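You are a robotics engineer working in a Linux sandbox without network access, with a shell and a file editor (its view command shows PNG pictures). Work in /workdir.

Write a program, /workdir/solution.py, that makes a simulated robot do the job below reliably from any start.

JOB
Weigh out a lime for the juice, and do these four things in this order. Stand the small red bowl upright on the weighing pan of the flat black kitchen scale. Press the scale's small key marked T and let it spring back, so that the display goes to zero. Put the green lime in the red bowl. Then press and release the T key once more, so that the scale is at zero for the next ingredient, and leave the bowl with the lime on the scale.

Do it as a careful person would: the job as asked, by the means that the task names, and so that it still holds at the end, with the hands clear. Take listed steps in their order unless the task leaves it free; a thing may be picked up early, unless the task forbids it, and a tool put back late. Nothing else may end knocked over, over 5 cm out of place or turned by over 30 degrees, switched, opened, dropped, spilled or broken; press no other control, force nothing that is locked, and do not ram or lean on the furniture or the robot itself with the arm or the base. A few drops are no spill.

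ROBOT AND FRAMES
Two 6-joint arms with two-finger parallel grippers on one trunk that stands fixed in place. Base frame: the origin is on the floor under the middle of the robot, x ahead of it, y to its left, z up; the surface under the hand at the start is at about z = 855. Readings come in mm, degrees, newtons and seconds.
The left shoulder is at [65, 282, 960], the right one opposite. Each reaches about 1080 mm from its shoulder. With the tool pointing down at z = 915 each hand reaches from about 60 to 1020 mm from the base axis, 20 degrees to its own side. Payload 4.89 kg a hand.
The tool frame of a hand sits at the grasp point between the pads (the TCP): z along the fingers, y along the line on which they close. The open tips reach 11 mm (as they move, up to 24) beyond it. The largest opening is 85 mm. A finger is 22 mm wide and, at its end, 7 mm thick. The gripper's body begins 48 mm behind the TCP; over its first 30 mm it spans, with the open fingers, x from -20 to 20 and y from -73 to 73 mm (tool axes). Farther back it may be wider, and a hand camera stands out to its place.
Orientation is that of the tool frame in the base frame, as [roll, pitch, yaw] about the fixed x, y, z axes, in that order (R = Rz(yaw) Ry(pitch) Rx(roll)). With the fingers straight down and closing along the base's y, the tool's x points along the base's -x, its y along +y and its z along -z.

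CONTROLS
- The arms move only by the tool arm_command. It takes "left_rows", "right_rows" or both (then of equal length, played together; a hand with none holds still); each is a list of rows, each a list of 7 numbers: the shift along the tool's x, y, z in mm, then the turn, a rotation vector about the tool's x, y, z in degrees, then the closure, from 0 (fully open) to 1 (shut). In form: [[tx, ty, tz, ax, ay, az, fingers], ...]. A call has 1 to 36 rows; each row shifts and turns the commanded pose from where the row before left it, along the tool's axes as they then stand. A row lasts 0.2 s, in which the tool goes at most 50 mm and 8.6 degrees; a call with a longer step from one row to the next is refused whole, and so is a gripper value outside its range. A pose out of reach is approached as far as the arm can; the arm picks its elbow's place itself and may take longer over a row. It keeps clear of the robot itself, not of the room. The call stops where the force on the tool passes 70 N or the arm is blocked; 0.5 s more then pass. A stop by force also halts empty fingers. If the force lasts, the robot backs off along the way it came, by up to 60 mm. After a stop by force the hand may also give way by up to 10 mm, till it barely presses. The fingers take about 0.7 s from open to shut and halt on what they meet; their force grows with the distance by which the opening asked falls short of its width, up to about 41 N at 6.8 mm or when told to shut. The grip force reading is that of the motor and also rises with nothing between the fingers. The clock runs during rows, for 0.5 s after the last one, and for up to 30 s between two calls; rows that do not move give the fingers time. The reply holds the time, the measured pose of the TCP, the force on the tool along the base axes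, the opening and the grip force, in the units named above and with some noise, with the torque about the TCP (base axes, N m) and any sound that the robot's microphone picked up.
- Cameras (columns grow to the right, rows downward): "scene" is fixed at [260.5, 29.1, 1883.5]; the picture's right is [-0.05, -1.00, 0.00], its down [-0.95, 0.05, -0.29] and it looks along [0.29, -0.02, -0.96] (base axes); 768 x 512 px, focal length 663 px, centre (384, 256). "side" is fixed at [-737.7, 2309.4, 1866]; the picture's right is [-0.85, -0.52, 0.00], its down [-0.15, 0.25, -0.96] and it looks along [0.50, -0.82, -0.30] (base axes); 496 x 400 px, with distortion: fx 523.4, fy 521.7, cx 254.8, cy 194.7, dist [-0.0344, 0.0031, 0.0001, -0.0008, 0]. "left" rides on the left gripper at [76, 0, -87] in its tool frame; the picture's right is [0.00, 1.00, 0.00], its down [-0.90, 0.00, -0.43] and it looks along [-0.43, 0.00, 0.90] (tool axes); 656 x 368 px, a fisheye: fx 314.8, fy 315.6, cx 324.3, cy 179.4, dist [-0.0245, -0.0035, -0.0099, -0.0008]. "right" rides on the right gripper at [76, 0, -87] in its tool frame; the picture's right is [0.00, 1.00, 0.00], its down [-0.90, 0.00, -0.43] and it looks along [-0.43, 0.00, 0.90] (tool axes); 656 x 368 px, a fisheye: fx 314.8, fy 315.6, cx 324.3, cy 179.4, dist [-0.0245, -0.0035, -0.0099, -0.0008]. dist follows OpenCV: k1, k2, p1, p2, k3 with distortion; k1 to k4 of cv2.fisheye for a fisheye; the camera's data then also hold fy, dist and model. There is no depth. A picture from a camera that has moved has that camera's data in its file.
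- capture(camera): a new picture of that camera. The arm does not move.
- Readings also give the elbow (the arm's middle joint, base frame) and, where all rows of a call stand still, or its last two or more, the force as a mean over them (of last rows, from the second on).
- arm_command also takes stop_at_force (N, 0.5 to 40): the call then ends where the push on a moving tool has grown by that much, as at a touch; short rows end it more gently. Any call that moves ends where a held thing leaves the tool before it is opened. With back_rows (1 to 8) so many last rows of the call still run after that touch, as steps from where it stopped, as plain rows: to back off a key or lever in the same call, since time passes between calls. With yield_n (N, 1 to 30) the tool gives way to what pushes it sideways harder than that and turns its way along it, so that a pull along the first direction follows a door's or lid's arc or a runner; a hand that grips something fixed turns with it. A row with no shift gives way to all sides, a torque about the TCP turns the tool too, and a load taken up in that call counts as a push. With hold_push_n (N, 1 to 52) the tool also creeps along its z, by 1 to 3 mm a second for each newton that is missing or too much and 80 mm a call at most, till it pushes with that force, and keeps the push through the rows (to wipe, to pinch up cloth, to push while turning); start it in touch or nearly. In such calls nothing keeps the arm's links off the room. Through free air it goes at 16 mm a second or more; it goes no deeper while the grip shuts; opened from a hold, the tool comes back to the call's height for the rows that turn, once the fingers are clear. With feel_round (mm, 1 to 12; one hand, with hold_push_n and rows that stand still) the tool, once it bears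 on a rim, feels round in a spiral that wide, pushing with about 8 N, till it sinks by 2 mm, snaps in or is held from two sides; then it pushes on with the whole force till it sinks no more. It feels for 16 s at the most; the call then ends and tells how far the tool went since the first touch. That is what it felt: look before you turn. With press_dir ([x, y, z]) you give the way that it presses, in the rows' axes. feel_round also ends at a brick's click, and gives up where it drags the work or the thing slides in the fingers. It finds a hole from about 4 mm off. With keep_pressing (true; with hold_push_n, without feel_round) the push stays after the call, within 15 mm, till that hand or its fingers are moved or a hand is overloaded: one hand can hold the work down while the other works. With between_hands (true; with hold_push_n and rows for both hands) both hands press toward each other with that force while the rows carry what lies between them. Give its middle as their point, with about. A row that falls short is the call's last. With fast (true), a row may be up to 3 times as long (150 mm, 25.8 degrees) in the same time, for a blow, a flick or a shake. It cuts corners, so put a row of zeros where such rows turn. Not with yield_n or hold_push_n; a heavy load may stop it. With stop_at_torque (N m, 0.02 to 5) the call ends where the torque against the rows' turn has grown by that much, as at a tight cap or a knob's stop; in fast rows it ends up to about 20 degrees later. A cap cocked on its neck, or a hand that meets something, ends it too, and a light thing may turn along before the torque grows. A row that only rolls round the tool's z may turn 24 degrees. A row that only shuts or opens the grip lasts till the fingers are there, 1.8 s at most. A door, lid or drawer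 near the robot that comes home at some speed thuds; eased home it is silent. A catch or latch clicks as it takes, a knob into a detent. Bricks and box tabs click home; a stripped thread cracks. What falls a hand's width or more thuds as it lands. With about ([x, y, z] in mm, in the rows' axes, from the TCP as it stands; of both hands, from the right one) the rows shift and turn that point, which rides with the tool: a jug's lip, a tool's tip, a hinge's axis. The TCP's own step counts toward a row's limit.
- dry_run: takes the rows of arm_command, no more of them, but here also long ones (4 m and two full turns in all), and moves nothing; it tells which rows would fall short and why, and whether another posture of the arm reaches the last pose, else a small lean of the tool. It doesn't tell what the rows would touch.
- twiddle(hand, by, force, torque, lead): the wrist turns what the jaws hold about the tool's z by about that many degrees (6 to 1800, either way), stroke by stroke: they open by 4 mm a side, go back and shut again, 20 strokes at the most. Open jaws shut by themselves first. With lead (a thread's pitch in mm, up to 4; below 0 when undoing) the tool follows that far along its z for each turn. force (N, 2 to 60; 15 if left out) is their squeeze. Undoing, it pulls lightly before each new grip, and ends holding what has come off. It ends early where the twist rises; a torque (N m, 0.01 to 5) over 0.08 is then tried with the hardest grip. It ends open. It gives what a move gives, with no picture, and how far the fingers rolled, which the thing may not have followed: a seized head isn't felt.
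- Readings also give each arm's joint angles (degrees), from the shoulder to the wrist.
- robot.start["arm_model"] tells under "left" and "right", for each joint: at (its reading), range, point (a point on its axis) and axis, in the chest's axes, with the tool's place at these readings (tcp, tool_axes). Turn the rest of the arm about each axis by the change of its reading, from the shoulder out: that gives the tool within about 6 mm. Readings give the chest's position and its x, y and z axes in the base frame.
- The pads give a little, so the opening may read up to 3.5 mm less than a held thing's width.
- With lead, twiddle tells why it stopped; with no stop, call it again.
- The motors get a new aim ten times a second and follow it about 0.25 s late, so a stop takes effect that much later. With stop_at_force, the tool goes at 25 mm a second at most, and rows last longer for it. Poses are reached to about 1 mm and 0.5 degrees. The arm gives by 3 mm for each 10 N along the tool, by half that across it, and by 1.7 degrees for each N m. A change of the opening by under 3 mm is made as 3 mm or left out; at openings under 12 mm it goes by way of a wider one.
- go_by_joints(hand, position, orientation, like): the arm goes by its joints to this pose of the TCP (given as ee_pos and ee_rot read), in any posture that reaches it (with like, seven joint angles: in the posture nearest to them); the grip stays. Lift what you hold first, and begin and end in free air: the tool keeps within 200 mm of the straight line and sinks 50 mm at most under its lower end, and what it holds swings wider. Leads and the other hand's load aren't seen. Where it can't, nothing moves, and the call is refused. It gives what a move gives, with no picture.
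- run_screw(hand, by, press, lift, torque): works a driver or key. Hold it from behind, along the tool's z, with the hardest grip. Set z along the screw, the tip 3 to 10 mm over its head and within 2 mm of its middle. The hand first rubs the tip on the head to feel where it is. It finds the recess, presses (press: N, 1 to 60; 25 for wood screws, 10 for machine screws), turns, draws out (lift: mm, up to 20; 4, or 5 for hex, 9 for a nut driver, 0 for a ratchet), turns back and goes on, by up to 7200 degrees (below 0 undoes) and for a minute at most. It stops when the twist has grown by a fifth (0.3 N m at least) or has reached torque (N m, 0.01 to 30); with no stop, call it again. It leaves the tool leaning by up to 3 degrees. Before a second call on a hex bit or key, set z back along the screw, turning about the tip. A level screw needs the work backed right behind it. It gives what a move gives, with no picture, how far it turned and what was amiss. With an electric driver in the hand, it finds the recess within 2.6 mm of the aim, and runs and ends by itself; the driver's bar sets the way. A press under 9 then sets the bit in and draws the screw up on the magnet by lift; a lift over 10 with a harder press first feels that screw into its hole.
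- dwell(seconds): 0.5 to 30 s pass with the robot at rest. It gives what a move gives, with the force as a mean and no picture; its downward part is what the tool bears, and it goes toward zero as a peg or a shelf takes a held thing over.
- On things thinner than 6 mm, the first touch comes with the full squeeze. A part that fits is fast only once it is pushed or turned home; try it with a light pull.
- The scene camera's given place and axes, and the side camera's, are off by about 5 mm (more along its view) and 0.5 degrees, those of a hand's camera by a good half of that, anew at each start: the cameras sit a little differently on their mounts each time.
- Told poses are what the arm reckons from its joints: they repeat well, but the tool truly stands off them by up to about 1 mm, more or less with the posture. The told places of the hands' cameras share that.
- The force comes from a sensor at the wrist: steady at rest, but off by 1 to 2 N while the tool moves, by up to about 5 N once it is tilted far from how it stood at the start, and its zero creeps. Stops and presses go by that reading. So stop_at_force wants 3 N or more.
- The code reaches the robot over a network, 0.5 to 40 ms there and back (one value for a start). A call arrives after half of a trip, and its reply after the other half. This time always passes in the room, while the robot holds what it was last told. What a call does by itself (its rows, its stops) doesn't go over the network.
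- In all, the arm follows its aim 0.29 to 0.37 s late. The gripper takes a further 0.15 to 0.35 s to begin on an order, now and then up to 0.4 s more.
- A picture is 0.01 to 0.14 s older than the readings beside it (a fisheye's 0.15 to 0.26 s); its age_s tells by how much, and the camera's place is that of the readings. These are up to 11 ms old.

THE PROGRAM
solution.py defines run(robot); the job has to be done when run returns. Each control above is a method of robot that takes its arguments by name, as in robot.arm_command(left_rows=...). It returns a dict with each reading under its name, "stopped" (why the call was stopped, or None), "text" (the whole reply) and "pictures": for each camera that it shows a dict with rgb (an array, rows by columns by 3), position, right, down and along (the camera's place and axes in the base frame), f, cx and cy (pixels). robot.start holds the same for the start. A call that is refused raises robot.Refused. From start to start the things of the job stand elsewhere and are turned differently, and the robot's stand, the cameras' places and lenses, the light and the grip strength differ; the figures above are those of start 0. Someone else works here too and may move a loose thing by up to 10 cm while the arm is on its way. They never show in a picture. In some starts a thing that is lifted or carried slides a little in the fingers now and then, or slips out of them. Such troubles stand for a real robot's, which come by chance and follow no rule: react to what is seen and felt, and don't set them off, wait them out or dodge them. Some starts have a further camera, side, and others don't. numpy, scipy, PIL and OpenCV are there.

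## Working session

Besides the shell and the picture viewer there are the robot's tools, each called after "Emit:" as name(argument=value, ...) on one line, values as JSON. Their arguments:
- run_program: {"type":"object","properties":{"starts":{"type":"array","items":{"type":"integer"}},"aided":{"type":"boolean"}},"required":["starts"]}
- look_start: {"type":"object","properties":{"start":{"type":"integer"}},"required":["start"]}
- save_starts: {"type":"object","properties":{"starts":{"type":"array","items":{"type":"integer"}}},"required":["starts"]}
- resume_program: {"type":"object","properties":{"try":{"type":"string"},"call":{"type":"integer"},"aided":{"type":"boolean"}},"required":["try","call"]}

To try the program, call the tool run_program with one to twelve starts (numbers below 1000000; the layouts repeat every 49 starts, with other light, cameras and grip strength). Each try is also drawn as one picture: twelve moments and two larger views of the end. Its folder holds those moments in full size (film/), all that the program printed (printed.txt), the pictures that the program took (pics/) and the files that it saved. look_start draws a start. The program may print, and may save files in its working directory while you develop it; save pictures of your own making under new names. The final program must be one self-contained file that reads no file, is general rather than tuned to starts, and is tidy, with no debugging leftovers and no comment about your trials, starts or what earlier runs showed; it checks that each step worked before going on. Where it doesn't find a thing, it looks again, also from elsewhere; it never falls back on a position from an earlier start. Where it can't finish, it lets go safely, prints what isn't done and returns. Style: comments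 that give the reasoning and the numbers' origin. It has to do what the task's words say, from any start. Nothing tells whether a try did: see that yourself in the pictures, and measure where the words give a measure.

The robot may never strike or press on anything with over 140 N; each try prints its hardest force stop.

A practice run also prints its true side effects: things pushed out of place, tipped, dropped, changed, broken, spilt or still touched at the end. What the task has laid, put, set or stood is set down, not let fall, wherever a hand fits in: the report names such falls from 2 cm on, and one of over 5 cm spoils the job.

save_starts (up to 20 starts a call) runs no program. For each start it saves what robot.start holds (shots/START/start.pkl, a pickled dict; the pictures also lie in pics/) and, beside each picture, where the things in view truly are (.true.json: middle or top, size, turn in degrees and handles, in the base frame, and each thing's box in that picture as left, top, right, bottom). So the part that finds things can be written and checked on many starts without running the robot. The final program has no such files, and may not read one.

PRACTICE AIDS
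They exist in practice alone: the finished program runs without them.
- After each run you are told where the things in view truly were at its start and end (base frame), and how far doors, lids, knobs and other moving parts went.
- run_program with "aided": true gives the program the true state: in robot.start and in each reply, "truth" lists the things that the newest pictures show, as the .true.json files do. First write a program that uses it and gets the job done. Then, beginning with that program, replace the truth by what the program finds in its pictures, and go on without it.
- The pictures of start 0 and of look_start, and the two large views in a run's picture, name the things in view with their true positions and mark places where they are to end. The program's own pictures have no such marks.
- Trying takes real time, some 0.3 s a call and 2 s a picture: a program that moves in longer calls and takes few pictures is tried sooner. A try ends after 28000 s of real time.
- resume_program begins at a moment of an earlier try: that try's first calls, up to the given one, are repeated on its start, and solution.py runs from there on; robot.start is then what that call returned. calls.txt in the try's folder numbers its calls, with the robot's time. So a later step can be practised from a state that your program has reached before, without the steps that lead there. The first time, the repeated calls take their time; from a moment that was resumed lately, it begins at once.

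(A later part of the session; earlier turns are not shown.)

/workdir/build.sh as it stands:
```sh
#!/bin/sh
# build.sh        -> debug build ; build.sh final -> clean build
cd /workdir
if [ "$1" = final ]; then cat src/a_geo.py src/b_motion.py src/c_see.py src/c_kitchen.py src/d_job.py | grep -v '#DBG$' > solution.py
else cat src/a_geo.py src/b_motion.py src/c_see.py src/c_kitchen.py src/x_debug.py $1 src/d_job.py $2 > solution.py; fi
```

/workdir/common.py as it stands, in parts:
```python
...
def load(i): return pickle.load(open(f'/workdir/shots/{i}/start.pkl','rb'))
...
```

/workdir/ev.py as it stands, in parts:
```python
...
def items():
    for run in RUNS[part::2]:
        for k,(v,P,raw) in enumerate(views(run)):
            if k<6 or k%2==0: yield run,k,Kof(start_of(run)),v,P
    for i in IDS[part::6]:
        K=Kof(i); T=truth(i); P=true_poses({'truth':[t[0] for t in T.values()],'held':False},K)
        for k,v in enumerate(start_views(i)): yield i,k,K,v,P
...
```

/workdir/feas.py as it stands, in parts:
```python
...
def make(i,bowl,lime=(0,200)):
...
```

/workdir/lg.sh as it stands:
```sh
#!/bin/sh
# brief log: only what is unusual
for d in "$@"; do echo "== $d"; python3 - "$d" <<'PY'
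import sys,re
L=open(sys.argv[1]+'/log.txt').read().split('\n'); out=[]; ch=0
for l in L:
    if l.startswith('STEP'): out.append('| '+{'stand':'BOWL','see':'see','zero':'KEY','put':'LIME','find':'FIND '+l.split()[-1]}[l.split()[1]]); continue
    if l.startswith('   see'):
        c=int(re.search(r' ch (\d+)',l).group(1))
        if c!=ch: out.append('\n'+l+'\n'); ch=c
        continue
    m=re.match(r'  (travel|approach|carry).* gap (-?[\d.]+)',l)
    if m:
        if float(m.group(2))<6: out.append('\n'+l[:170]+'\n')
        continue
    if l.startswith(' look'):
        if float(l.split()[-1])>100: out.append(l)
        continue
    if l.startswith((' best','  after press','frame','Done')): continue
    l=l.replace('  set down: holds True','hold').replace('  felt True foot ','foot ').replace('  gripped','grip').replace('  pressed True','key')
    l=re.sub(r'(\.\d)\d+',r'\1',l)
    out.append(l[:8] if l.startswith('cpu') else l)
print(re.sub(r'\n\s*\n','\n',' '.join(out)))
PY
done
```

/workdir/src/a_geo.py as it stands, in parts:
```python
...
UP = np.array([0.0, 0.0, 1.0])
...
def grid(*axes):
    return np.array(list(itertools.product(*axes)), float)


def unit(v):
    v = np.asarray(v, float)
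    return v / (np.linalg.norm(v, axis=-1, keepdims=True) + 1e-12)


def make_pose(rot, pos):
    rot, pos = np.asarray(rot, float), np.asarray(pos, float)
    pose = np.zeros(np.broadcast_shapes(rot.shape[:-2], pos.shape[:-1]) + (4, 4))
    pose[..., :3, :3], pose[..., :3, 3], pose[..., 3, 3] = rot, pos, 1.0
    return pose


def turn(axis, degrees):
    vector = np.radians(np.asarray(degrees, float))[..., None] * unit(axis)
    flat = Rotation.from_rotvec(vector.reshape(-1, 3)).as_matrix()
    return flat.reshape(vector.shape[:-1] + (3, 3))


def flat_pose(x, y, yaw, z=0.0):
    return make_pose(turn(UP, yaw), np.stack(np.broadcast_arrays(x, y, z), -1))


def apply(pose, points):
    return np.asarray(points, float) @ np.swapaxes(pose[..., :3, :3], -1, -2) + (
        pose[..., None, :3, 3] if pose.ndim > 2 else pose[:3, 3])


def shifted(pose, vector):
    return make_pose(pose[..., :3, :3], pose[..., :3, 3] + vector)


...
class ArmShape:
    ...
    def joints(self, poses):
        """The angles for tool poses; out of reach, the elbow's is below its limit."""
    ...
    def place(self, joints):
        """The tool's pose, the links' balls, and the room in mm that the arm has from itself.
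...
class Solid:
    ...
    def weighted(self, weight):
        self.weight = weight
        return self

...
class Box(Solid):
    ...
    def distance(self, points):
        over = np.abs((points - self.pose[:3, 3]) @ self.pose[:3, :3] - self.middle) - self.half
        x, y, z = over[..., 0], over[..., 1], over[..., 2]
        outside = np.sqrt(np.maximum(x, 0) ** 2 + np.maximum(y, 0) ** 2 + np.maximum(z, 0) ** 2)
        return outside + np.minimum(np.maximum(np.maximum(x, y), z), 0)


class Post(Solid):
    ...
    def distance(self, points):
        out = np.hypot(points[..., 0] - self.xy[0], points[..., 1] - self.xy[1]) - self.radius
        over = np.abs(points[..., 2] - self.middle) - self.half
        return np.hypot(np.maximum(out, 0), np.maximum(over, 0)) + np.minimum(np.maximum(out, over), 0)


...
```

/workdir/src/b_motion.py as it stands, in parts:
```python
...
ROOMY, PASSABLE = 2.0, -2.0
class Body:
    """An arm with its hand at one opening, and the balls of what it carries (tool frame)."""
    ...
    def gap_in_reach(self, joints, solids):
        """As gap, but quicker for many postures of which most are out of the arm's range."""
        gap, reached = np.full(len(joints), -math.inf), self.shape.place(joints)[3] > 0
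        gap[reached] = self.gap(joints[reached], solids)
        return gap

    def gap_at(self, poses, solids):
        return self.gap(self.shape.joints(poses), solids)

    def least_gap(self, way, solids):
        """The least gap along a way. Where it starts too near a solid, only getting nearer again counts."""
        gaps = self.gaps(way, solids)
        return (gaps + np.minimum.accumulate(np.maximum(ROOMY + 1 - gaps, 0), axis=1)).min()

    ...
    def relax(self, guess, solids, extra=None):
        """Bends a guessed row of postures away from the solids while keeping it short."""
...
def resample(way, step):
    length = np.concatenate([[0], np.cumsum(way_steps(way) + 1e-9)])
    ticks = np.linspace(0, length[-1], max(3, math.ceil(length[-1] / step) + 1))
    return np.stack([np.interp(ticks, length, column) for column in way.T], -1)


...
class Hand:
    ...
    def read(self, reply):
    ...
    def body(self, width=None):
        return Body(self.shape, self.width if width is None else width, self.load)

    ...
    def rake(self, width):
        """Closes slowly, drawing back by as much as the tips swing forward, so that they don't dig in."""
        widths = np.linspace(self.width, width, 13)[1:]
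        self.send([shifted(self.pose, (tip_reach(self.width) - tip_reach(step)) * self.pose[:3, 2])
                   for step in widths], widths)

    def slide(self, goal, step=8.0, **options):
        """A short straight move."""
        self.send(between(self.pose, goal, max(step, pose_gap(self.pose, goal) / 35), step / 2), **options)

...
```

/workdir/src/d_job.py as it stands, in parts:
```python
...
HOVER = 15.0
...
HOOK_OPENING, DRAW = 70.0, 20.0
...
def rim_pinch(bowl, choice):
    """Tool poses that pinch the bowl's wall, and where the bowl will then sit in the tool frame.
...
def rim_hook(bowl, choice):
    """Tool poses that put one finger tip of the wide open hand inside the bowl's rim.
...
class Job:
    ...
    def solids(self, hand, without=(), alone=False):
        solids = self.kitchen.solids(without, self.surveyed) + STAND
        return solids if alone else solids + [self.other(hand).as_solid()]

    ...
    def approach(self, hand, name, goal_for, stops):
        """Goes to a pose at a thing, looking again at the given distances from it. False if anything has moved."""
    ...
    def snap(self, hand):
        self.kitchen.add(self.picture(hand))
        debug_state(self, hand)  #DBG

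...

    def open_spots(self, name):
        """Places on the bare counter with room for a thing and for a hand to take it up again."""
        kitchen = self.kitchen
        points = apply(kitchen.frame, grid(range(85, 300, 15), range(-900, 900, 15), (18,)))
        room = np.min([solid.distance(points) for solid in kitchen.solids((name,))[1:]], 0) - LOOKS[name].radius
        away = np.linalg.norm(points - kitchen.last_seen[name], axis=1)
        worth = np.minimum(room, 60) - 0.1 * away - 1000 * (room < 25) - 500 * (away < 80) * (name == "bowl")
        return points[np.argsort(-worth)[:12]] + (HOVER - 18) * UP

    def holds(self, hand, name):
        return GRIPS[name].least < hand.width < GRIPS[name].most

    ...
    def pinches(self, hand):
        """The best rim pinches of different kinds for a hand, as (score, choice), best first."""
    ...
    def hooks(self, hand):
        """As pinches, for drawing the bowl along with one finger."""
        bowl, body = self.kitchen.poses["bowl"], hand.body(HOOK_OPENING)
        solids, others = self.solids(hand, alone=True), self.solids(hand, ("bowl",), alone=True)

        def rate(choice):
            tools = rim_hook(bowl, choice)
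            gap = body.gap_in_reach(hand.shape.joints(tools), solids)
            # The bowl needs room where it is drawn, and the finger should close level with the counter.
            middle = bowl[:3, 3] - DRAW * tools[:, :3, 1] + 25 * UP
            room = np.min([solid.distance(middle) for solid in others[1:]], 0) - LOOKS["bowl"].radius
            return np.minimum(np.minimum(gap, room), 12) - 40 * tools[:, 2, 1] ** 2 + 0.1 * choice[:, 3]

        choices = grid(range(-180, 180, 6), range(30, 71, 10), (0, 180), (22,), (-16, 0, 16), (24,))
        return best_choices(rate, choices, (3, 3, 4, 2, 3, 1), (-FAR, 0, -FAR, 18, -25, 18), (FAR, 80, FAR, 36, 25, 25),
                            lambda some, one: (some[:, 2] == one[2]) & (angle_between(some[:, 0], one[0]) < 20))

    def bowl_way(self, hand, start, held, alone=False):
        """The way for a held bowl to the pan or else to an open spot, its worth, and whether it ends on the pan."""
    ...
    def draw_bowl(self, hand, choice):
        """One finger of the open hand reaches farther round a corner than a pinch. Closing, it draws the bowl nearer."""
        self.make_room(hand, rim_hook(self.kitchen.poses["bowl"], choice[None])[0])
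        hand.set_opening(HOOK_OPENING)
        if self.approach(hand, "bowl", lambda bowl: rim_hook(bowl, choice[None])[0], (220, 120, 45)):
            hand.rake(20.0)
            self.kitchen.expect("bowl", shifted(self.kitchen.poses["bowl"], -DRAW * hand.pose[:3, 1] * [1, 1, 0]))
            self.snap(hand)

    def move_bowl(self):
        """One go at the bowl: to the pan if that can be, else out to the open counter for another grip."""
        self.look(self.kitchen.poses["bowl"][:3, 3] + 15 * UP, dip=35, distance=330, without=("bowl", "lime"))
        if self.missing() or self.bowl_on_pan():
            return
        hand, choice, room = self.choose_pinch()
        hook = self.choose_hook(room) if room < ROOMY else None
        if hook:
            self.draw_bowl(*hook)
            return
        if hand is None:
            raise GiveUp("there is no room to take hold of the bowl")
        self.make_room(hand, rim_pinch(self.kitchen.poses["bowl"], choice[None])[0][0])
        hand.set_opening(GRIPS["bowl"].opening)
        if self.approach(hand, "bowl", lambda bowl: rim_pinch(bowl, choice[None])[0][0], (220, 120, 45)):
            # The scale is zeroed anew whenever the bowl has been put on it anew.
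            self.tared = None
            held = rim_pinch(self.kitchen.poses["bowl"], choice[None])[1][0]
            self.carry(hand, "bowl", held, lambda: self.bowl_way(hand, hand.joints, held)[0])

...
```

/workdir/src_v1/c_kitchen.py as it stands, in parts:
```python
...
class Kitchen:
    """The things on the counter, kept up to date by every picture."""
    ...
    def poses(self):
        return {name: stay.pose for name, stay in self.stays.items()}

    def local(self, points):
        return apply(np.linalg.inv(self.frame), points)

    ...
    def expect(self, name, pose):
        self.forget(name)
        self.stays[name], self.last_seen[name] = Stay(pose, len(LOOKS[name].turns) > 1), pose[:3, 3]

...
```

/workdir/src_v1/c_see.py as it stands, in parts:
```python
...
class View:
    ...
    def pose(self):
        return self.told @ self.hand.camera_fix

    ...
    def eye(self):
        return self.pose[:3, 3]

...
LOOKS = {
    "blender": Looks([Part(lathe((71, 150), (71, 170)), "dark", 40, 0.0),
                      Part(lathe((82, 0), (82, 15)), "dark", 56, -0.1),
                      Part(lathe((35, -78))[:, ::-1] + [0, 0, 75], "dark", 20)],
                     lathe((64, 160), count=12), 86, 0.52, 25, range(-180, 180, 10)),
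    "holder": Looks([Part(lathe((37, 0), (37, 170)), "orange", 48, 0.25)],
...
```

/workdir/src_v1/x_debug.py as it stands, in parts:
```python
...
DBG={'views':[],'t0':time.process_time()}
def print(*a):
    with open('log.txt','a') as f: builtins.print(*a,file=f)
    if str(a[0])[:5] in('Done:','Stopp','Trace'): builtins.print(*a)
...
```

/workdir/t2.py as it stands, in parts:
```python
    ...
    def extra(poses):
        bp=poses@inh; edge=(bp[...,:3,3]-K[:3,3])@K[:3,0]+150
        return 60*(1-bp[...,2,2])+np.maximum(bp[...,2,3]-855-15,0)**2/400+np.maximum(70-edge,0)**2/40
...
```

Emit:
run_program(starts=[2012], aided=true)

```text
start 2012: the program ran to its end; ended at 185 s after 97 calls; force stops 0; side effects: none; picture: runs/024_start2012/film.png
truly, at the start (base frame, mm): dip bowl middle [840.0, 406.0, 871.0], turned -97.0 degrees; kitchen scale pan top [648.0, -280.0, 873.0], turned -90.0 degrees; kitchen scale tare button middle [544.0, -335.0, 874.0], slid to -0.0 (shut 0.0, open 2.0); lime middle [656.0, 22.0, 876.0], turned -38.0 degrees; blender jar middle [723.0, 143.0, 1126.0], turned -70.0 degrees; blender lid middle [715.0, 165.0, 1244.0], turned -70.0 degrees; blender dial middle [617.0, 148.0, 930.0], turned to 0.0 degrees (shut 0.0, open 90.0); blender base middle [715.0, 165.0, 947.0], turned -80.0 degrees; mug middle [700.0, 251.0, 1389.0], turned -125.0 degrees; carrot piece middle [546.0, -100.0, 870.0], turned -90.0 degrees; herb tea box middle [702.0, 71.0, 1381.0], turned -83.0 degrees; carrot piece middle [546.0, -60.0, 870.0], turned -90.0 degrees; anise tea box middle [694.0, -72.0, 1381.0], turned -92.0 degrees; carrot piece middle [546.0, -20.0, 870.0], turned -90.0 degrees; wooden turner middle [720.0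, 440.0, 1012.0], turned -90.0 degrees; wooden spoon middle [731.0, 422.0, 1000.0], turned -85.0 degrees
truly, at the end (base frame, mm): dip bowl middle [645.0, -279.0, 889.0], turned -173.0 degrees; kitchen scale pan top [648.0, -280.0, 873.0], turned -90.0 degrees; kitchen scale tare button middle [544.0, -335.0, 874.0], slid to -0.0 (shut 0.0, open 2.0); lime middle [635.0, -269.0, 898.0], turned 25.0 degrees; kitchen scale middle [630.0, -280.0, 864.0], turned -90.0 degrees; carrot piece middle [546.0, -100.0, 870.0], turned -90.0 degrees; carrot piece middle [546.0, -60.0, 870.0], turned -90.0 degrees; blender dial middle [617.0, 148.0, 930.0], turned to 0.0 degrees (shut 0.0, open 90.0); blender jar middle [723.0, 143.0, 1126.0], turned -70.0 degrees; carrot piece middle [546.0, -20.0, 870.0], turned -90.0 degrees; evaporated milk tin middle [694.0, -514.0, 905.0], turned -80.0 degrees; blender lid middle [715.0, 165.0, 1244.0], turned -70.0 degrees; wooden turner middle [720.0, 440.0, 1012.0], turned -90.0 degrees; jam jar middle [694.0, -513.0, 1227.0], turned -123.0 degrees; wooden spoon middle [708.0, 457.0, 1016.0], turned -89.0 degrees; wooden spoon middle [731.0, 422.0, 1000.0], turned -85.0 degrees
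truly, parts that move: kitchen scale tare button slides from 0 (shut) to 2 (open) mm: -0 at the start, -0 to 1.6 on the way, -0 at the end; blender dial turns from 0 (shut) to 90 (open) degrees: 0 at the start, 0 to 0 on the way, 0 at the end; jam cabinet door turns from 0 (shut) to 92 (open) degrees: 0 at the start, 0 to 0 on the way, 0 at the end; juicer dial turns from 0 (shut) to 60 (open) degrees: 0 at the start, 0 to 0 on the way, 0 at the end; linen drawer slides from 0 (shut) to 300 (open) mm: 0 at the start, 0 to 0 on the way, 0 at the end
Done: the bowl with the lime is on the scale, and the display reads 0 g.
```

```bash
cd /workdir
./lg.sh runs/024_start2012; grep -n -A42 "STEP find" runs/024_start2012/log.txt | cut -c1-135
```

```text
== runs/024_start2012
| BOWL  pinch left [257.  62.  35.  -1.   9.] gap 15.7  chosen L16 grip bowl 6.4 25.1 hold 5.6 foot 17.9 | see | KEY key -2.5 | see | LIME grip lime 36.4 16.3 hold 36.4 foot 23.0 
   see 19 r bl68,447 BO-2,3 br195,567 ho75,722 ju100,905 LI-13,13 SC-18,2 Z None ch 1 c 1
 | see | KEY key -2.2 | see cpu 28 { 
```

```bash
cd /workdir && sed -n 24,36p runs/023_start2012/calls.txt && cat > mkres.py <<'E'
"""mkres.py RUN_DIR VIEW : stub that restores the kitchen of an earlier try"""
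import sys,pickle,numpy as np,base64
D=pickle.load(open(sys.argv[1]+'/views2.pkl','rb')); n=int(sys.argv[2]); V=D['views'][:n+1]
fix={v['side']:v['fix'] for v in V if 'fix' in v}
st=D['start']; pics={k:{q:w for q,w in p.items() if q!='rgb'} for k,p in st['pictures'].items()}
keep={k:v for k,v in st.items() if k not in('pictures','truth','text')}
blob=dict(start=keep,pics=pics,fix=fix,K=D['K'],poses=V[-1]['poses'])
open('src/x_resume.py','w').write('''

import base64
_B=pickle.loads(base64.b64decode(%r))
class _R:
    def __init__(s,r): s.r=r; s.start=dict(_B['start'],pictures=_B['pics'])
    def __getattr__(s,k): return getattr(s.r,k)
_run=run
def run(robot): _run(_R(robot))
def _survey(self):
    K=DBG['K']=_B['K']; fr=K@flat_pose(-150,0,0); fr=fr@flat_pose(0,-(fr[:3,3]@fr[:3,1]),0)
    k=self.kitchen=Kitchen(self.hands,fr); self.surveyed=True; r=self.robot.dwell(seconds=0.5)
    for h in self.hands:
        h.read(r); h.closure=1-h.width/85; h.camera_fix=_B['fix'][h.side]
        f=np.append(h.camera_fix[:3,3],Rotation.from_matrix(h.camera_fix[:3,:3]).as_rotvec()); h.camera_offsets.append(np.hstack([np.eye(3),np.cross([0,25,110],np.eye(3))])@f)
    for n,p in _B['poses'].items():
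        k.expect(n,p); al,rad=k.local(p[:3,3])[1],LOOKS[n].radius; k.ends=[min(k.ends[0],al-rad),max(k.ends[1],al+rad)]
    k.carrots=[Box(K,[-141,159,0],[-63,281,34]).weighted(1.5)]
    self.snap(self.hands[0])
Job.survey=_survey
'''%base64.b64encode(pickle.dumps(blob)))
E
python3 mkres.py runs/023_start2012 9 && ./build.sh "" src/x_resume.py
```

```text
24 51.1 s capture
25 54.1 s arm_command
26 55.1 s dwell
27 55.1 s capture
28 58.2 s arm_command
29 59.2 s dwell
30 59.2 s capture
31 66.5 s arm_command
32 67.5 s dwell
33 67.6 s capture
34 71.1 s arm_command
35 72.1 s dwell
36 72.1 s capture
```

Emit:
resume_program(try="023_start2012", call=33, aided=true)

```text
start 2012: the program ran to its end; ended at 76 s after 7 calls; force stops 0; side effects: none; picture: runs/025_start2012/film.png
truly, at the start (base frame, mm): dip bowl middle [840.0, 406.0, 871.0], turned -97.0 degrees; kitchen scale pan top [648.0, -280.0, 873.0], turned -90.0 degrees; kitchen scale tare button middle [544.0, -335.0, 874.0], slid to -0.0 (shut 0.0, open 2.0); lime middle [656.0, 22.0, 876.0], turned -38.0 degrees; blender jar middle [723.0, 143.0, 1126.0], turned -70.0 degrees; blender lid middle [715.0, 165.0, 1244.0], turned -70.0 degrees; blender dial middle [617.0, 148.0, 930.0], turned to 0.0 degrees (shut 0.0, open 90.0); blender base middle [715.0, 165.0, 947.0], turned -80.0 degrees; mug middle [700.0, 251.0, 1389.0], turned -125.0 degrees; carrot piece middle [546.0, -100.0, 870.0], turned -90.0 degrees; herb tea box middle [702.0, 71.0, 1381.0], turned -83.0 degrees; carrot piece middle [546.0, -60.0, 870.0], turned -90.0 degrees; anise tea box middle [694.0, -72.0, 1381.0], turned -92.0 degrees; carrot piece middle [546.0, -20.0, 870.0], turned -90.0 degrees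; wooden turner middle [720.0, 440.0, 1012.0], turned -90.0 degrees; wooden spoon middle [731.0, 422.0, 1000.0], turned -85.0 degrees
truly, at the end (base frame, mm): dip bowl middle [850.0, 494.0, 871.0], turned -95.0 degrees; kitchen scale pan top [648.0, -280.0, 873.0], turned -90.0 degrees; kitchen scale tare button middle [544.0, -335.0, 874.0], slid to -0.0 (shut 0.0, open 2.0); lime middle [656.0, 22.0, 876.0], turned -38.0 degrees; wooden spoon middle [731.0, 422.0, 1000.0], turned -85.0 degrees; wooden turner middle [720.0, 440.0, 1012.0], turned -90.0 degrees; wooden spoon middle [708.0, 457.0, 1016.0], turned -89.0 degrees; utensil holder middle [722.0, 440.0, 940.0], turned -90.0 degrees; blender jar middle [723.0, 143.0, 1126.0], turned -70.0 degrees; blender base middle [715.0, 165.0, 947.0], turned -80.0 degrees; juicer dial middle [702.0, 521.0, 925.0], turned to 0.0 degrees (shut 0.0, open 60.0); egg turner middle [911.0, 290.0, 1135.0], turned -90.0 degrees; pastry brush middle [840.0, 285.0, 915.0], turned -90.0 degrees; serving fork middle [910.0, 354.0, 1160.0], turned -90.0 degrees; blender lid middle [715.0, 165.0, 1244.0], turned -70.0 degrees; slotted turner middle [911.0, 418.0, 1130.0], turned -90.0 degrees
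truly, parts that move: kitchen scale tare button slides from 0 (shut) to 2 (open) mm: -0 at the start, -0 to -0 on the way, -0 at the end; blender dial turns from 0 (shut) to 90 (open) degrees: 0 at the start, 0 to 0 on the way, 0 at the end; jam cabinet door turns from 0 (shut) to 92 (open) degrees: 0 at the start, 0 to 0 on the way, 0 at the end; juicer dial turns from 0 (shut) to 60 (open) degrees: 0 at the start, 0 to 0 on the way, 0 at the end
Stopped: -0.0023529411764706687 is not a number from 0 to 1. Not done: stand the bowl on the pan; zero the scale; put the lime in the bowl; zero the scale again.
```

```bash
cd /workdir && sed -i 's|h.closure=1-h.width/85;|h.closure=max(0.,1-h.width/85);|' mkres.py && python3 mkres.py runs/023_start2012 9 && ./build.sh "" src/x_resume.py
```

```text
(no output)
```

Emit:
resume_program(try="023_start2012", call=33, aided=true)

```text
start 2012: the program ran to its end; ended at 267 s after 103 calls; force stops 0; side effects: none; picture: runs/026_start2012/film.png
truly, at the start (base frame, mm): dip bowl middle [840.0, 406.0, 871.0], turned -97.0 degrees; kitchen scale pan top [648.0, -280.0, 873.0], turned -90.0 degrees; kitchen scale tare button middle [544.0, -335.0, 874.0], slid to -0.0 (shut 0.0, open 2.0); lime middle [656.0, 22.0, 876.0], turned -38.0 degrees; blender jar middle [723.0, 143.0, 1126.0], turned -70.0 degrees; blender lid middle [715.0, 165.0, 1244.0], turned -70.0 degrees; blender dial middle [617.0, 148.0, 930.0], turned to 0.0 degrees (shut 0.0, open 90.0); blender base middle [715.0, 165.0, 947.0], turned -80.0 degrees; mug middle [700.0, 251.0, 1389.0], turned -125.0 degrees; carrot piece middle [546.0, -100.0, 870.0], turned -90.0 degrees; herb tea box middle [702.0, 71.0, 1381.0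], turned -83.0 degrees; carrot piece middle [546.0, -60.0, 870.0], turned -90.0 degrees; anise tea box middle [694.0, -72.0, 1381.0], turned -92.0 degrees; carrot piece middle [546.0, -20.0, 870.0], turned -90.0 degrees; wooden turner middle [720.0, 440.0, 1012.0], turned -90.0 degrees; wooden spoon middle [731.0, 422.0, 1000.0], turned -85.0 degrees
truly, at the end (base frame, mm): dip bowl middle [645.0, -282.0, 889.0], turned 173.0 degrees; kitchen scale pan top [648.0, -280.0, 873.0], turned -90.0 degrees; kitchen scale tare button middle [544.0, -335.0, 874.0], slid to -0.0 (shut 0.0, open 2.0); lime middle [640.0, -269.0, 897.0], turned 33.0 degrees; kitchen scale middle [630.0, -280.0, 864.0], turned -90.0 degrees; carrot piece middle [550.0, -137.0, 870.0], turned 106.0 degrees; carrot piece middle [550.0, -98.0, 870.0], turned 104.0 degrees; carrot piece middle [548.0, -56.0, 870.0], turned 97.0 degrees; blender dial middle [617.0, 148.0, 930.0], turned to 0.0 degrees (shut 0.0, open 90.0); blender jar middle [723.0, 143.0, 1126.0], turned -70.0 degrees; evaporated milk tin middle [694.0, -514.0, 905.0], turned -80.0 degrees; blender lid middle [715.0, 165.0, 1244.0], turned -70.0 degrees; jam jar middle [694.0, -513.0, 1227.0], turned -123.0 degrees; wooden turner middle [720.0, 440.0, 1012.0], turned -90.0 degrees; wooden spoon middle [708.0, 457.0, 1016.0], turned -89.0 degrees; wooden spoon middle [731.0, 422.0, 1000.0], turned -85.0 degrees
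truly, parts that move: kitchen scale tare button slides from 0 (shut) to 2 (open) mm: -0 at the start, -0 to 1.6 on the way, -0 at the end; blender dial turns from 0 (shut) to 90 (open) degrees: 0 at the start, 0 to 0 on the way, 0 at the end; juicer dial turns from 0 (shut) to 60 (open) degrees: 0 at the start, 0 to 0 on the way, 0 at the end; jam cabinet door turns from 0 (shut) to 92 (open) degrees: 0 at the start, 0 to 0 on the way, 0 at the end; linen drawer slides from 0 (shut) to 300 (open) mm: 0 at the start, 0 to 0 on the way, 0 at the end
Done: the bowl with the lime is on the scale, and the display reads 0 g.
```

```bash
cd /workdir && head -62 runs/026_start2012/log.txt | cut -c1-130
```

```text
   see 0 l bl71,448 BO204,777 BR194,566 HO75,722 JU101,904 li8,305 sc-18,2 Z None ch 0 c 0
STEP stand the bowl on the pan
 look left cost 82
  travel left gap 27.7 len 249 
   see 1 l bl71,449 BO205,778 BR194,567 HO75,723 ju102,905 li8,305 sc-18,2 Z None ch 0 c 0
 pinch left [289.  62.  53.   1.   7.] gap -4.0
 pinch left [259.  40.  23.   1.   5.] gap -9.1
 pinch left [293.  62.  56.  -1.   5.] gap -12.6
 pinch left [204.  59. -22.  -1.  10.] gap -18.4
 hook left [ 30.  54.   0.  26. -12.  25.] score 4.1 gap 1.5
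 chosen h2
  travel right gap 16.0 len 2 
  approach 220 gap 1.5 Post#13 2 at 174/175 ball arm19 K[-10. 737.  79.]
   see 2 l bl71,449 BO205,779 BR194,567 HO75,723 ju101,905 li8,305 sc-18,2 Z None ch 0 c 0
  approach 120 gap 1.1 Post#13 1 at 121/122 ball hand[   0.    0. -140.] K[116. 656. 117.]
   see 3 l bl71,449 BO204,778 BR194,567 ho75,722 ju102,904 li8,305 sc-18,2 Z None ch 0 c 0
  approach 45 gap 1.0 Post#13 1 at 25/26 ball hand[   0.    0. -140.] K[115. 656. 117.]
   see 4 l bl71,449 BO204,778 br194,567 ho75,722 ju102,904 li8,305 sc-18,2 Z None ch 0 c 0
  approach 0 gap 0.9 Post#13 1 at 10/11 ball hand[   0.    0. -140.] K[115. 656. 117.]
   see 5 l bl71,449 br194,567 ho75,722 ju102,904 li8,305 sc-18,2 Z None ch 1 c 0
STEP find the bowl
 look left cost 57
  travel left gap 3.0 len 535 Post#13 1 at 0/135 ball hand[   0.    0. -140.] K[110. 653. 120.]
   see 6 l bl71,449 BO199,719 br194,567 HO75,723 ju102,904 li8,305 sc-18,2 Z None ch 1 c 0
STEP stand the bowl on the pan
 look left cost 48
  travel left gap 16.0 len 209 
   see 7 l bl71,449 BO198,718 BR194,567 HO75,722 ju102,904 li8,305 sc-18,2 Z None ch 1 c 0
 pinch left [268.  62.  38.   1.   9.] gap 15.8
  carry bowl left end 28.0 gap 15.6 worst 29 
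 chosen L16
  approach 220 gap 15.5 
  approach 120 gap 15.5 
   see 8 l bl71,447 BO198,717 br194,566 HO75,722 ju102,903 li8,305 sc-18,2 Z None ch 1 c 0
  approach 45 gap 15.9 
   see 9 l bl70,448 BO197,717 BR194,566 ho75,722 ju102,903 li8,305 sc-18,2 Z None ch 1 c 0
  approach 0 gap 16.1 
  gripped bowl 7.2 26.1
  carry bowl left end 28.0 gap 15.5 worst 33 
   see 10 l bl70,448 br194,567 ho75,722 ju102,903 li8,305 SC-18,3 Z None ch 1 c 1
  carry bowl left end 28.0 gap 8.7 worst 2 
   see 11 l bl70,448 br194,567 ho75,722 ju102,903 li8,305 SC-19,2 Z True ch 1 c 1
  set down: holds True 6.8
  felt True foot 19.18040794128501
   see 12 l bl70,448 BO-2,-1 br194,567 ho75,722 ju102,903 li8,305 SC-19,1 Z False ch 1 c 1
STEP see the scale
 look right cost 9
  travel left gap 45.8 len 917 
  travel right gap 89.9 len 521 
   see 13 r BL71,448 BO-2,-1 br194,567 ho75,722 ju102,903 LI10,305 SC-18,1 Z False ch 1 c 1
STEP zero the scale with the bowl on it
 best right 22.4
  approach 50 gap 19.0 
   see 14 r bl71,448 bo-2,-1 br194,567 ho75,722 ju102,903 LI10,305 SC-18,1 Z False ch 1 c 1
  approach 0 gap 19.0 
  pressed True -2.5
  after press [-103.   -53.3   72.9] 0.0 Box#6 28 at 0/1 ball arm32 K[-105.  -54.  341.]
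STEP see the scale
 look right cost 6
  travel right gap 27.9 len 174 
   see 15 r BL71,448 BO-2,-1 br194,567 ho75,722 ju102,903 LI11,305 SC-18,1 Z True ch 1 c 1
STEP put the lime in the bowl
```

View /workdir/runs/026_start2012/film.png

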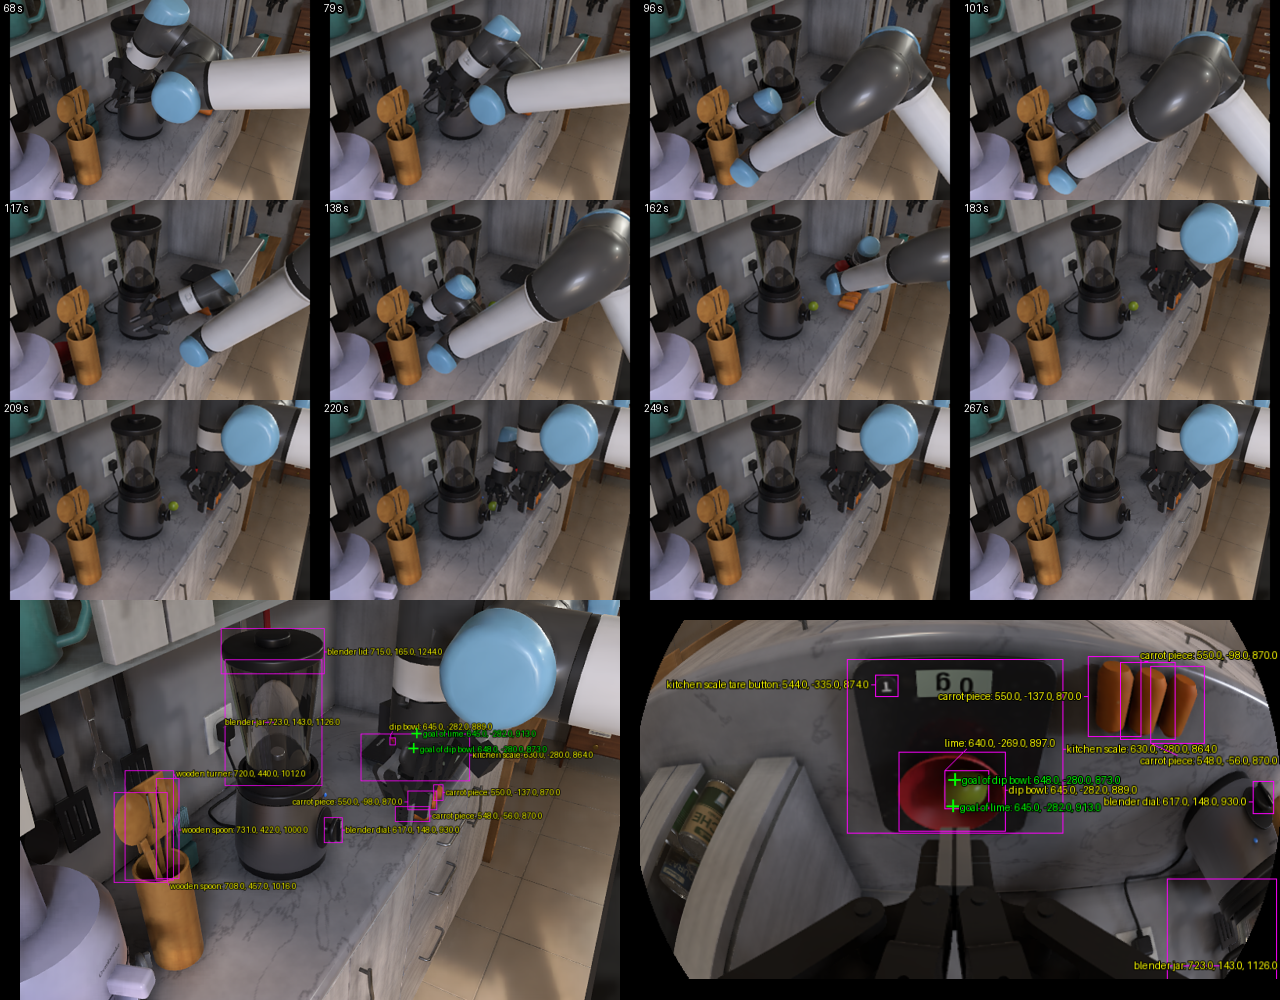

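```bash
cd /workdir && python3 - <<'E'
import pickle,numpy as np,cv2
D=pickle.load(open('runs/026_start2012/views2.pkl','rb'))
ims=[np.clip(D['views'][i]['pic']['rgb'][...,::-1].astype(float)*1.8,0,255).astype(np.uint8) for i in (4,5)]
cv2.imwrite('/tmp/two.png',np.hstack(ims))
E
```

```text
(no output)
```

View /tmp/two.png

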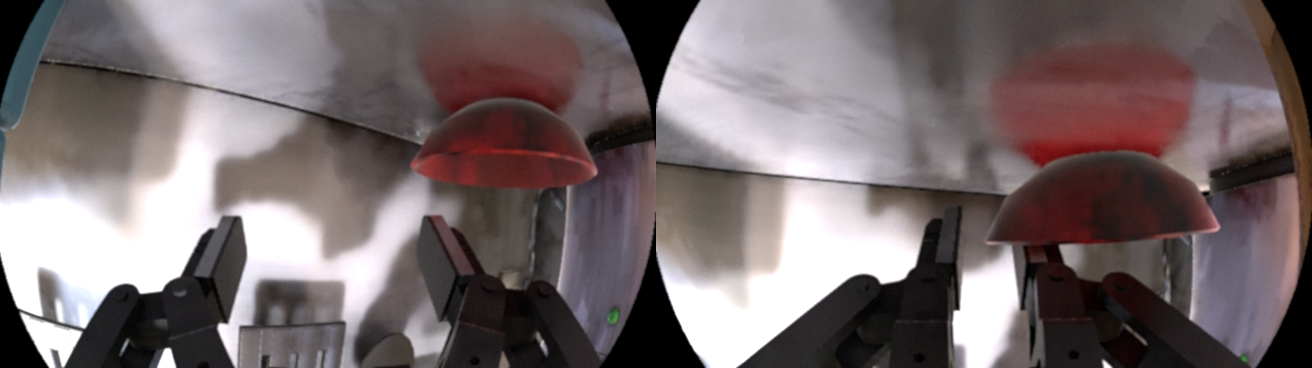

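```bash
cd /workdir && python3 - <<'E'
p='src/d_job.py'; s=open(p).read()
old=s[s.index('        if self.approach(hand, "bowl", lambda bowl: rim_hook('):s.index('    def move_bowl(')]
s=s.replace(old,'''        if not self.approach(hand, "bowl", lambda bowl: rim_hook(bowl, choice[None])[0], (220, 120, 45)):
            return
        hand.rake(20.0)
        inward = unit(-hand.pose[:3, 1] * [1, 1, 0])
        foot = self.kitchen.poses["bowl"][:3, 3] + DRAW * inward
        # Half shut, the hand is slimmer, and may find room to pull as far again.
        pulls = np.linspace(0.25, 1, 4)[:, None, None] * (turn(UP, np.arange(-45, 46, 9)) @ (DRAW * inward))
        gaps = np.minimum(hand.body().gap_at(shifted(hand.pose, pulls), self.solids(hand, ("bowl",))),
                          self.room_for("bowl", foot + pulls)).min(0)
        start = hand.pose
        if gaps.max() > ROOMY:
            hand.slide(shifted(start, pulls[-1, np.argmax(gaps)]), 3.0, stop_at_force=8.0)
        print("  pulled", gaps.round(), (hand.pose - start)[:3, 3].round())  #DBG
        self.kitchen.expect("bowl", make_pose(np.eye(3), foot + (hand.pose - start)[:3, 3] * [1, 1, 0]))

''')
old=s[s.index('        bowl, body = self.kitchen.poses["bowl"], hand.body(HOOK_OPENING)'):s.index('            return np.minimum(np.minimum(gap, room), 12)')]
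s=s.replace(old,'''        bowl, body, solids = self.kitchen.poses["bowl"], hand.body(HOOK_OPENING), self.solids(hand, alone=True)

        def rate(choice):
            tools = rim_hook(bowl, choice)
            gap = body.gap_in_reach(hand.shape.joints(tools), solids)
            # The bowl needs room where it is drawn, and the finger should close level with the counter.
            room = self.room_for("bowl", bowl[:3, 3] - DRAW * tools[:, :3, 1] * [1, 1, 0])
''')
old=s[s.index('    def open_spots('):s.index('    def holds(')]
s=s.replace(old,'''    def room_for(self, name, spots):
        """The room all round a thing, were it to stand at the spots."""
        gaps = [solid.distance(spots + 18 * UP) for solid in self.kitchen.solids((name,))[1:]]
        return np.min(gaps, 0) - LOOKS[name].radius

    def open_spots(self, name):
        """Places on the bare counter with room for a thing and for a hand to take it up again, best first."""
        spots = apply(self.kitchen.frame, grid(range(85, 300, 15), range(-900, 900, 15), (0,)))
        room, away = self.room_for(name, spots), np.linalg.norm(spots - self.kitchen.last_seen[name], axis=1)
        worth = np.minimum(room, 60) - 0.1 * away - 1000 * (room < 25) - 500 * (away < 80) * (name == "bowl")
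        return spots[np.argsort(-worth)[:12]] + HOVER * UP

''')
open(p,'w').write(s)
s=open('mkres.py').read()
s=s.replace("    k.carrots=[Box(K,[-141,159,0],[-63,281,34]).weighted(1.5)]\n","    k.orange[Box(K,[-136,164,-5],[-68,276,34]).distance(k.cells)<0]=1.0\n")
open('mkres.py','w').write(s)
E
python3 mkres.py runs/023_start2012 9 && ./build.sh "" src/x_resume.py
```

```text
(no output)
```

Emit:
resume_program(try="023_start2012", call=33, aided=true)

```text
start 2012: the program ran to its end; ended at 260 s after 102 calls; force stops 0; side effects: none; picture: runs/027_start2012/film.png
truly, at the start (base frame, mm): dip bowl middle [840.0, 406.0, 871.0], turned -97.0 degrees; kitchen scale pan top [648.0, -280.0, 873.0], turned -90.0 degrees; kitchen scale tare button middle [544.0, -335.0, 874.0], slid to -0.0 (shut 0.0, open 2.0); lime middle [656.0, 22.0, 876.0], turned -38.0 degrees; blender jar middle [723.0, 143.0, 1126.0], turned -70.0 degrees; blender lid middle [715.0, 165.0, 1244.0], turned -70.0 degrees; blender dial middle [617.0, 148.0, 930.0], turned to 0.0 degrees (shut 0.0, open 90.0); blender base middle [715.0, 165.0, 947.0], turned -80.0 degrees; mug middle [700.0, 251.0, 1389.0], turned -125.0 degrees; carrot piece middle [546.0, -100.0, 870.0], turned -90.0 degrees; herb tea box middle [702.0, 71.0, 1381.0], turned -83.0 degrees; carrot piece middle [546.0, -60.0, 870.0], turned -90.0 degrees; anise tea box middle [694.0, -72.0, 1381.0], turned -92.0 degrees; carrot piece middle [546.0, -20.0, 870.0], turned -90.0 degrees; wooden turner middle [720.0, 440.0, 1012.0], turned -90.0 degrees; wooden spoon middle [731.0, 422.0, 1000.0], turned -85.0 degrees
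truly, at the end (base frame, mm): dip bowl middle [652.0, -276.0, 889.0], turned -174.0 degrees; kitchen scale pan top [648.0, -280.0, 873.0], turned -90.0 degrees; kitchen scale tare button middle [544.0, -335.0, 874.0], slid to -0.0 (shut 0.0, open 2.0); lime middle [650.0, -276.0, 899.0], turned -128.0 degrees; kitchen scale middle [630.0, -280.0, 864.0], turned -90.0 degrees; carrot piece middle [546.0, -100.0, 870.0], turned -90.0 degrees; carrot piece middle [546.0, -60.0, 870.0], turned -90.0 degrees; blender dial middle [617.0, 148.0, 930.0], turned to 0.0 degrees (shut 0.0, open 90.0); blender jar middle [723.0, 143.0, 1126.0], turned -70.0 degrees; carrot piece middle [546.0, -20.0, 870.0], turned -90.0 degrees; evaporated milk tin middle [694.0, -514.0, 905.0], turned -80.0 degrees; blender lid middle [715.0, 165.0, 1244.0], turned -70.0 degrees; jam jar middle [694.0, -513.0, 1227.0], turned -123.0 degrees; wooden turner middle [720.0, 440.0, 1012.0], turned -90.0 degrees; wooden spoon middle [708.0, 457.0, 1016.0], turned -89.0 degrees; wooden spoon middle [731.0, 422.0, 1000.0], turned -85.0 degrees
truly, parts that move: kitchen scale tare button slides from 0 (shut) to 2 (open) mm: -0 at the start, -0 to 1.6 on the way, -0 at the end; blender dial turns from 0 (shut) to 90 (open) degrees: 0 at the start, 0 to 0 on the way, 0 at the end; juicer dial turns from 0 (shut) to 60 (open) degrees: 0 at the start, 0 to 0 on the way, 0 at the end; jam cabinet door turns from 0 (shut) to 92 (open) degrees: 0 at the start, 0 to 0 on the way, 0 at the end; linen drawer slides from 0 (shut) to 300 (open) mm: 0 at the start, 0 to 0 on the way, 0 at the end
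Done: the bowl with the lime is on the scale, and the display reads 0 g.
```

```bash
cd /workdir; sed -n 10,42p runs/027_start2012/log.txt | cut -c1-130
```

```text
 hook left [ 30.  54.   0.  26. -12.  25.] score 4.1 gap 1.5
 chosen h2
  travel right gap 16.0 len 2 
  approach 220 gap 1.5 Post#14 2 at 176/177 ball arm19 K[-10. 737.  79.]
   see 2 l bl72,449 BO205,779 BR195,567 HO75,723 ju101,905 li8,305 sc-18,2 Z None ch 0 c 1
  approach 120 gap 1.0 Post#14 1 at 116/117 ball hand[   0.    0. -140.] K[117. 657. 117.]
   see 3 l bl71,449 BO204,778 BR195,567 ho75,722 ju102,904 li8,305 sc-18,2 Z None ch 0 c 1
  approach 45 gap 1.2 Post#14 1 at 25/26 ball hand[   0.    0. -140.] K[116. 656. 117.]
   see 4 l bl71,449 BO204,778 br195,567 ho75,722 ju102,904 li8,305 sc-18,2 Z None ch 0 c 1
  approach 0 gap 1.2 Post#14 1 at 9/10 ball hand[   0.    0. -140.] K[116. 656. 117.]
  pulled [  3.   4.   1.  -2.  -5.  -8. -10. -12. -14. -15. -15.] [ -2. -20.   0.]
STEP stand the bowl on the pan
 look left cost 60
  travel left gap 3.0 len 667 Dish#21 -4 at 0/168 ball hand[ 8. 14.  3.] K[197. 701.  31.]
   see 5 l bl71,449 BO202,744 BR195,567 HO75,722 ju102,904 li8,305 sc-18,2 Z None ch 0 c 1
 pinch left [284.  62.  53.   1.   5.] gap 10.7
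  carry bowl left end 27.7 gap 10.4 worst 32 
 chosen L11
  approach 220 gap 10.7 
   see 6 l bl70,449 BO205,743 br195,567 HO75,722 JU103,903 li8,305 sc-18,2 Z None ch 0 c 1
  approach 120 gap 6.9 Post#14 7 at 113/114 ball arm19 K[-15. 704.  62.]
   see 7 l bl68,448 BO203,744 BR194,567 ho75,722 ju103,904 li8,305 sc-18,2 Z None ch 0 c 1
  approach 45 gap 9.5 
   see 8 l bl69,448 BO201,743 BR193,567 ho76,722 ju103,903 li8,305 sc-18,2 Z None ch 0 c 1
  approach 0 gap 11.2 
  gripped bowl 7.2 25.5
  carry bowl left end 28.0 gap -80.2 worst 127 Post#11 -80 at 86/311 ball hand[ -6.  56. -65.] K[ 70. 445. 152.]
  carry bowl left end 22.5 gap 11.2 worst 1 
   see 9 l bl68,448 BR193,567 ho76,722 ju103,903 li8,305 sc-18,2 Z None ch 0 c 1
  carry bowl left end 28.0 gap 16.0 worst 36 
   see 10 l bl68,448 br193,567 ho76,722 ju103,903 li8,305 SC-19,1 Z None ch 0 c 1
  set down: holds True 6.0
  felt True foot 20.354014124765513
```

```bash
cd /workdir && ./build.sh && cat > f10.py <<'E'
"""offline: which guesses lead to a free carry"""
from feas import *
import math,itertools
def find_all(self,start,goal,solids,outward,extra=None):
    UP=S.UP; ends=np.stack([start,goal]); guesses=[]; part=np.linspace(0,1,13); names=[]
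    for back, rise, swing in itertools.product((60, 140, 220, 300), (20, 130), (0, -70, 70)):
        legs=[]
        for end in ends:
            pose=self.shape.place(end)[0]
            drawn=S.make_pose(S.turn(UP, swing * part ** 3) @ pose[:3, :3], pose[:3, 3] + part[:, None] * (back * outward + rise * UP))
            joints=self.shape.joints(drawn); joints[0]=end
            usable=((self.shape.place(joints[1:])[3] > 0)& (np.abs(np.diff(joints, axis=0)).max(1) < 1.0))
            legs.append(joints[:1 + int(np.cumprod(usable).sum())])
        guesses.append(S.resample(np.vstack([legs[0], legs[1][::-1]]), 20.0)); names.append((back,rise,swing))
    a=[(3 + np.maximum(10 - self.gap(g, solids), 0)+ 0.3 * extra(self.shape.place(g)[0])).sum() for g in guesses]
    b=[-self.least_gap(g,solids) for g in guesses]
    def go(g):
        g=S.resample(self.relax(g,solids,extra),4.0); return '%d/%d'%(self.least_gap(g,solids),extra(self.shape.place(g)[0]).max())
    print('  A',*[str(names[k]).replace(' ','')+go(guesses[k]) for k in np.argsort(a)[[0,1,3,6,9]]])
    print('  B',*[str(names[k]).replace(' ','')+go(guesses[k]) for k in np.argsort(b)[:3]],flush=True)
    return S.resample(ends,8.),20
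S.Body.find_way=find_all
for i,xy in eval(sys.argv[1]):
    job=make(i,xy); hand=job.hands[0]
    for sc,ch in job.pinches(hand)[:2]:
        tool,held=(p[0] for p in S.rim_pinch(job.kitchen.poses['bowl'],ch[None])); print(i,xy,ch.round())
        job.bowl_way(hand,hand.shape.joints(S.shifted(tool,8*S.UP)),held,alone=True)
E
(python3 f10.py '[(3,(201,743)),(24,(204,681))]' > /tmp/a.txt 2>&1 &  python3 f10.py '[(42,(203,675)),(42,(205,740))]' > /tmp/b.txt 2>&1; wait); cat /tmp/a.txt /tmp/b.txt
```

```text
3 (201, 743) [282.  62.  52.   1.  10.]
  A (60,20,0)-85/53 (60,20,70)8/38 (140,20,0)8/39 (60,130,70)8/39 (140,130,0)-78/216
  B (300,130,0)-35/42 (300,20,0)-31/40 (300,130,-70)-34/43
3 (201, 743) [286.  62.  54.  -1.   5.]
  A (60,20,0)3/43 (140,20,0)3/38 (220,20,0)-35/44 (300,20,0)-35/37 (60,20,-70)-82/141
  B (300,20,70)-37/45 (300,20,0)-35/37 (300,130,70)-39/40
24 (204, 681) [296.  62.  40.   1.   6.]
  A (60,20,0)-88/57 (60,20,70)-86/59 (140,20,70)-83/57 (220,20,0)-82/136 (140,130,0)-76/238
  B (300,130,-70)15/31 (220,130,70)15/48 (220,130,0)13/85
24 (204, 681) [267.  40.  12.   1.   8.]
  A (60,20,0)-82/113 (140,20,0)-78/174 (140,20,70)-78/184 (220,20,70)-78/214 (140,130,0)-77/218
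  B (300,20,0)-75/593 (60,130,-70)-31/634 (220,130,0)-77/89
42 (203, 675) [249.  62.  42.   1.   9.]
  A (60,20,0)-90/55 (60,20,70)-88/62 (140,20,70)-92/69 (140,130,70)-88/63 (140,130,0)15/36
  B (300,20,0)14/36 (300,20,-70)14/37 (300,130,-70)15/31
42 (203, 675) [217.  44.   7.   1.   8.]
  A (140,20,0)15/39 (60,20,0)15/37 (140,20,70)15/38 (140,130,0)-77/102 (220,20,70)15/38
  B (300,20,-70)15/36 (300,20,0)15/38 (300,130,-70)15/27
42 (205, 740) [279.  62.  56.   1.   6.]
  A (60,20,70)-80/61 (60,20,0)-80/108 (140,130,70)-90/79 (220,130,70)-92/71 (300,130,70)-92/71
  B (300,20,0)3/35 (300,20,-70)3/36 (300,130,-70)-40/41
42 (205, 740) [279.  62.  51.  -1.   6.]
  A (60,20,0)3/38 (140,20,0)3/37 (220,20,0)3/36 (60,20,70)-106/10 (60,20,-70)3/34
  B (300,20,0)-36/45 (300,20,70)-37/45 (300,130,70)-38/40
```

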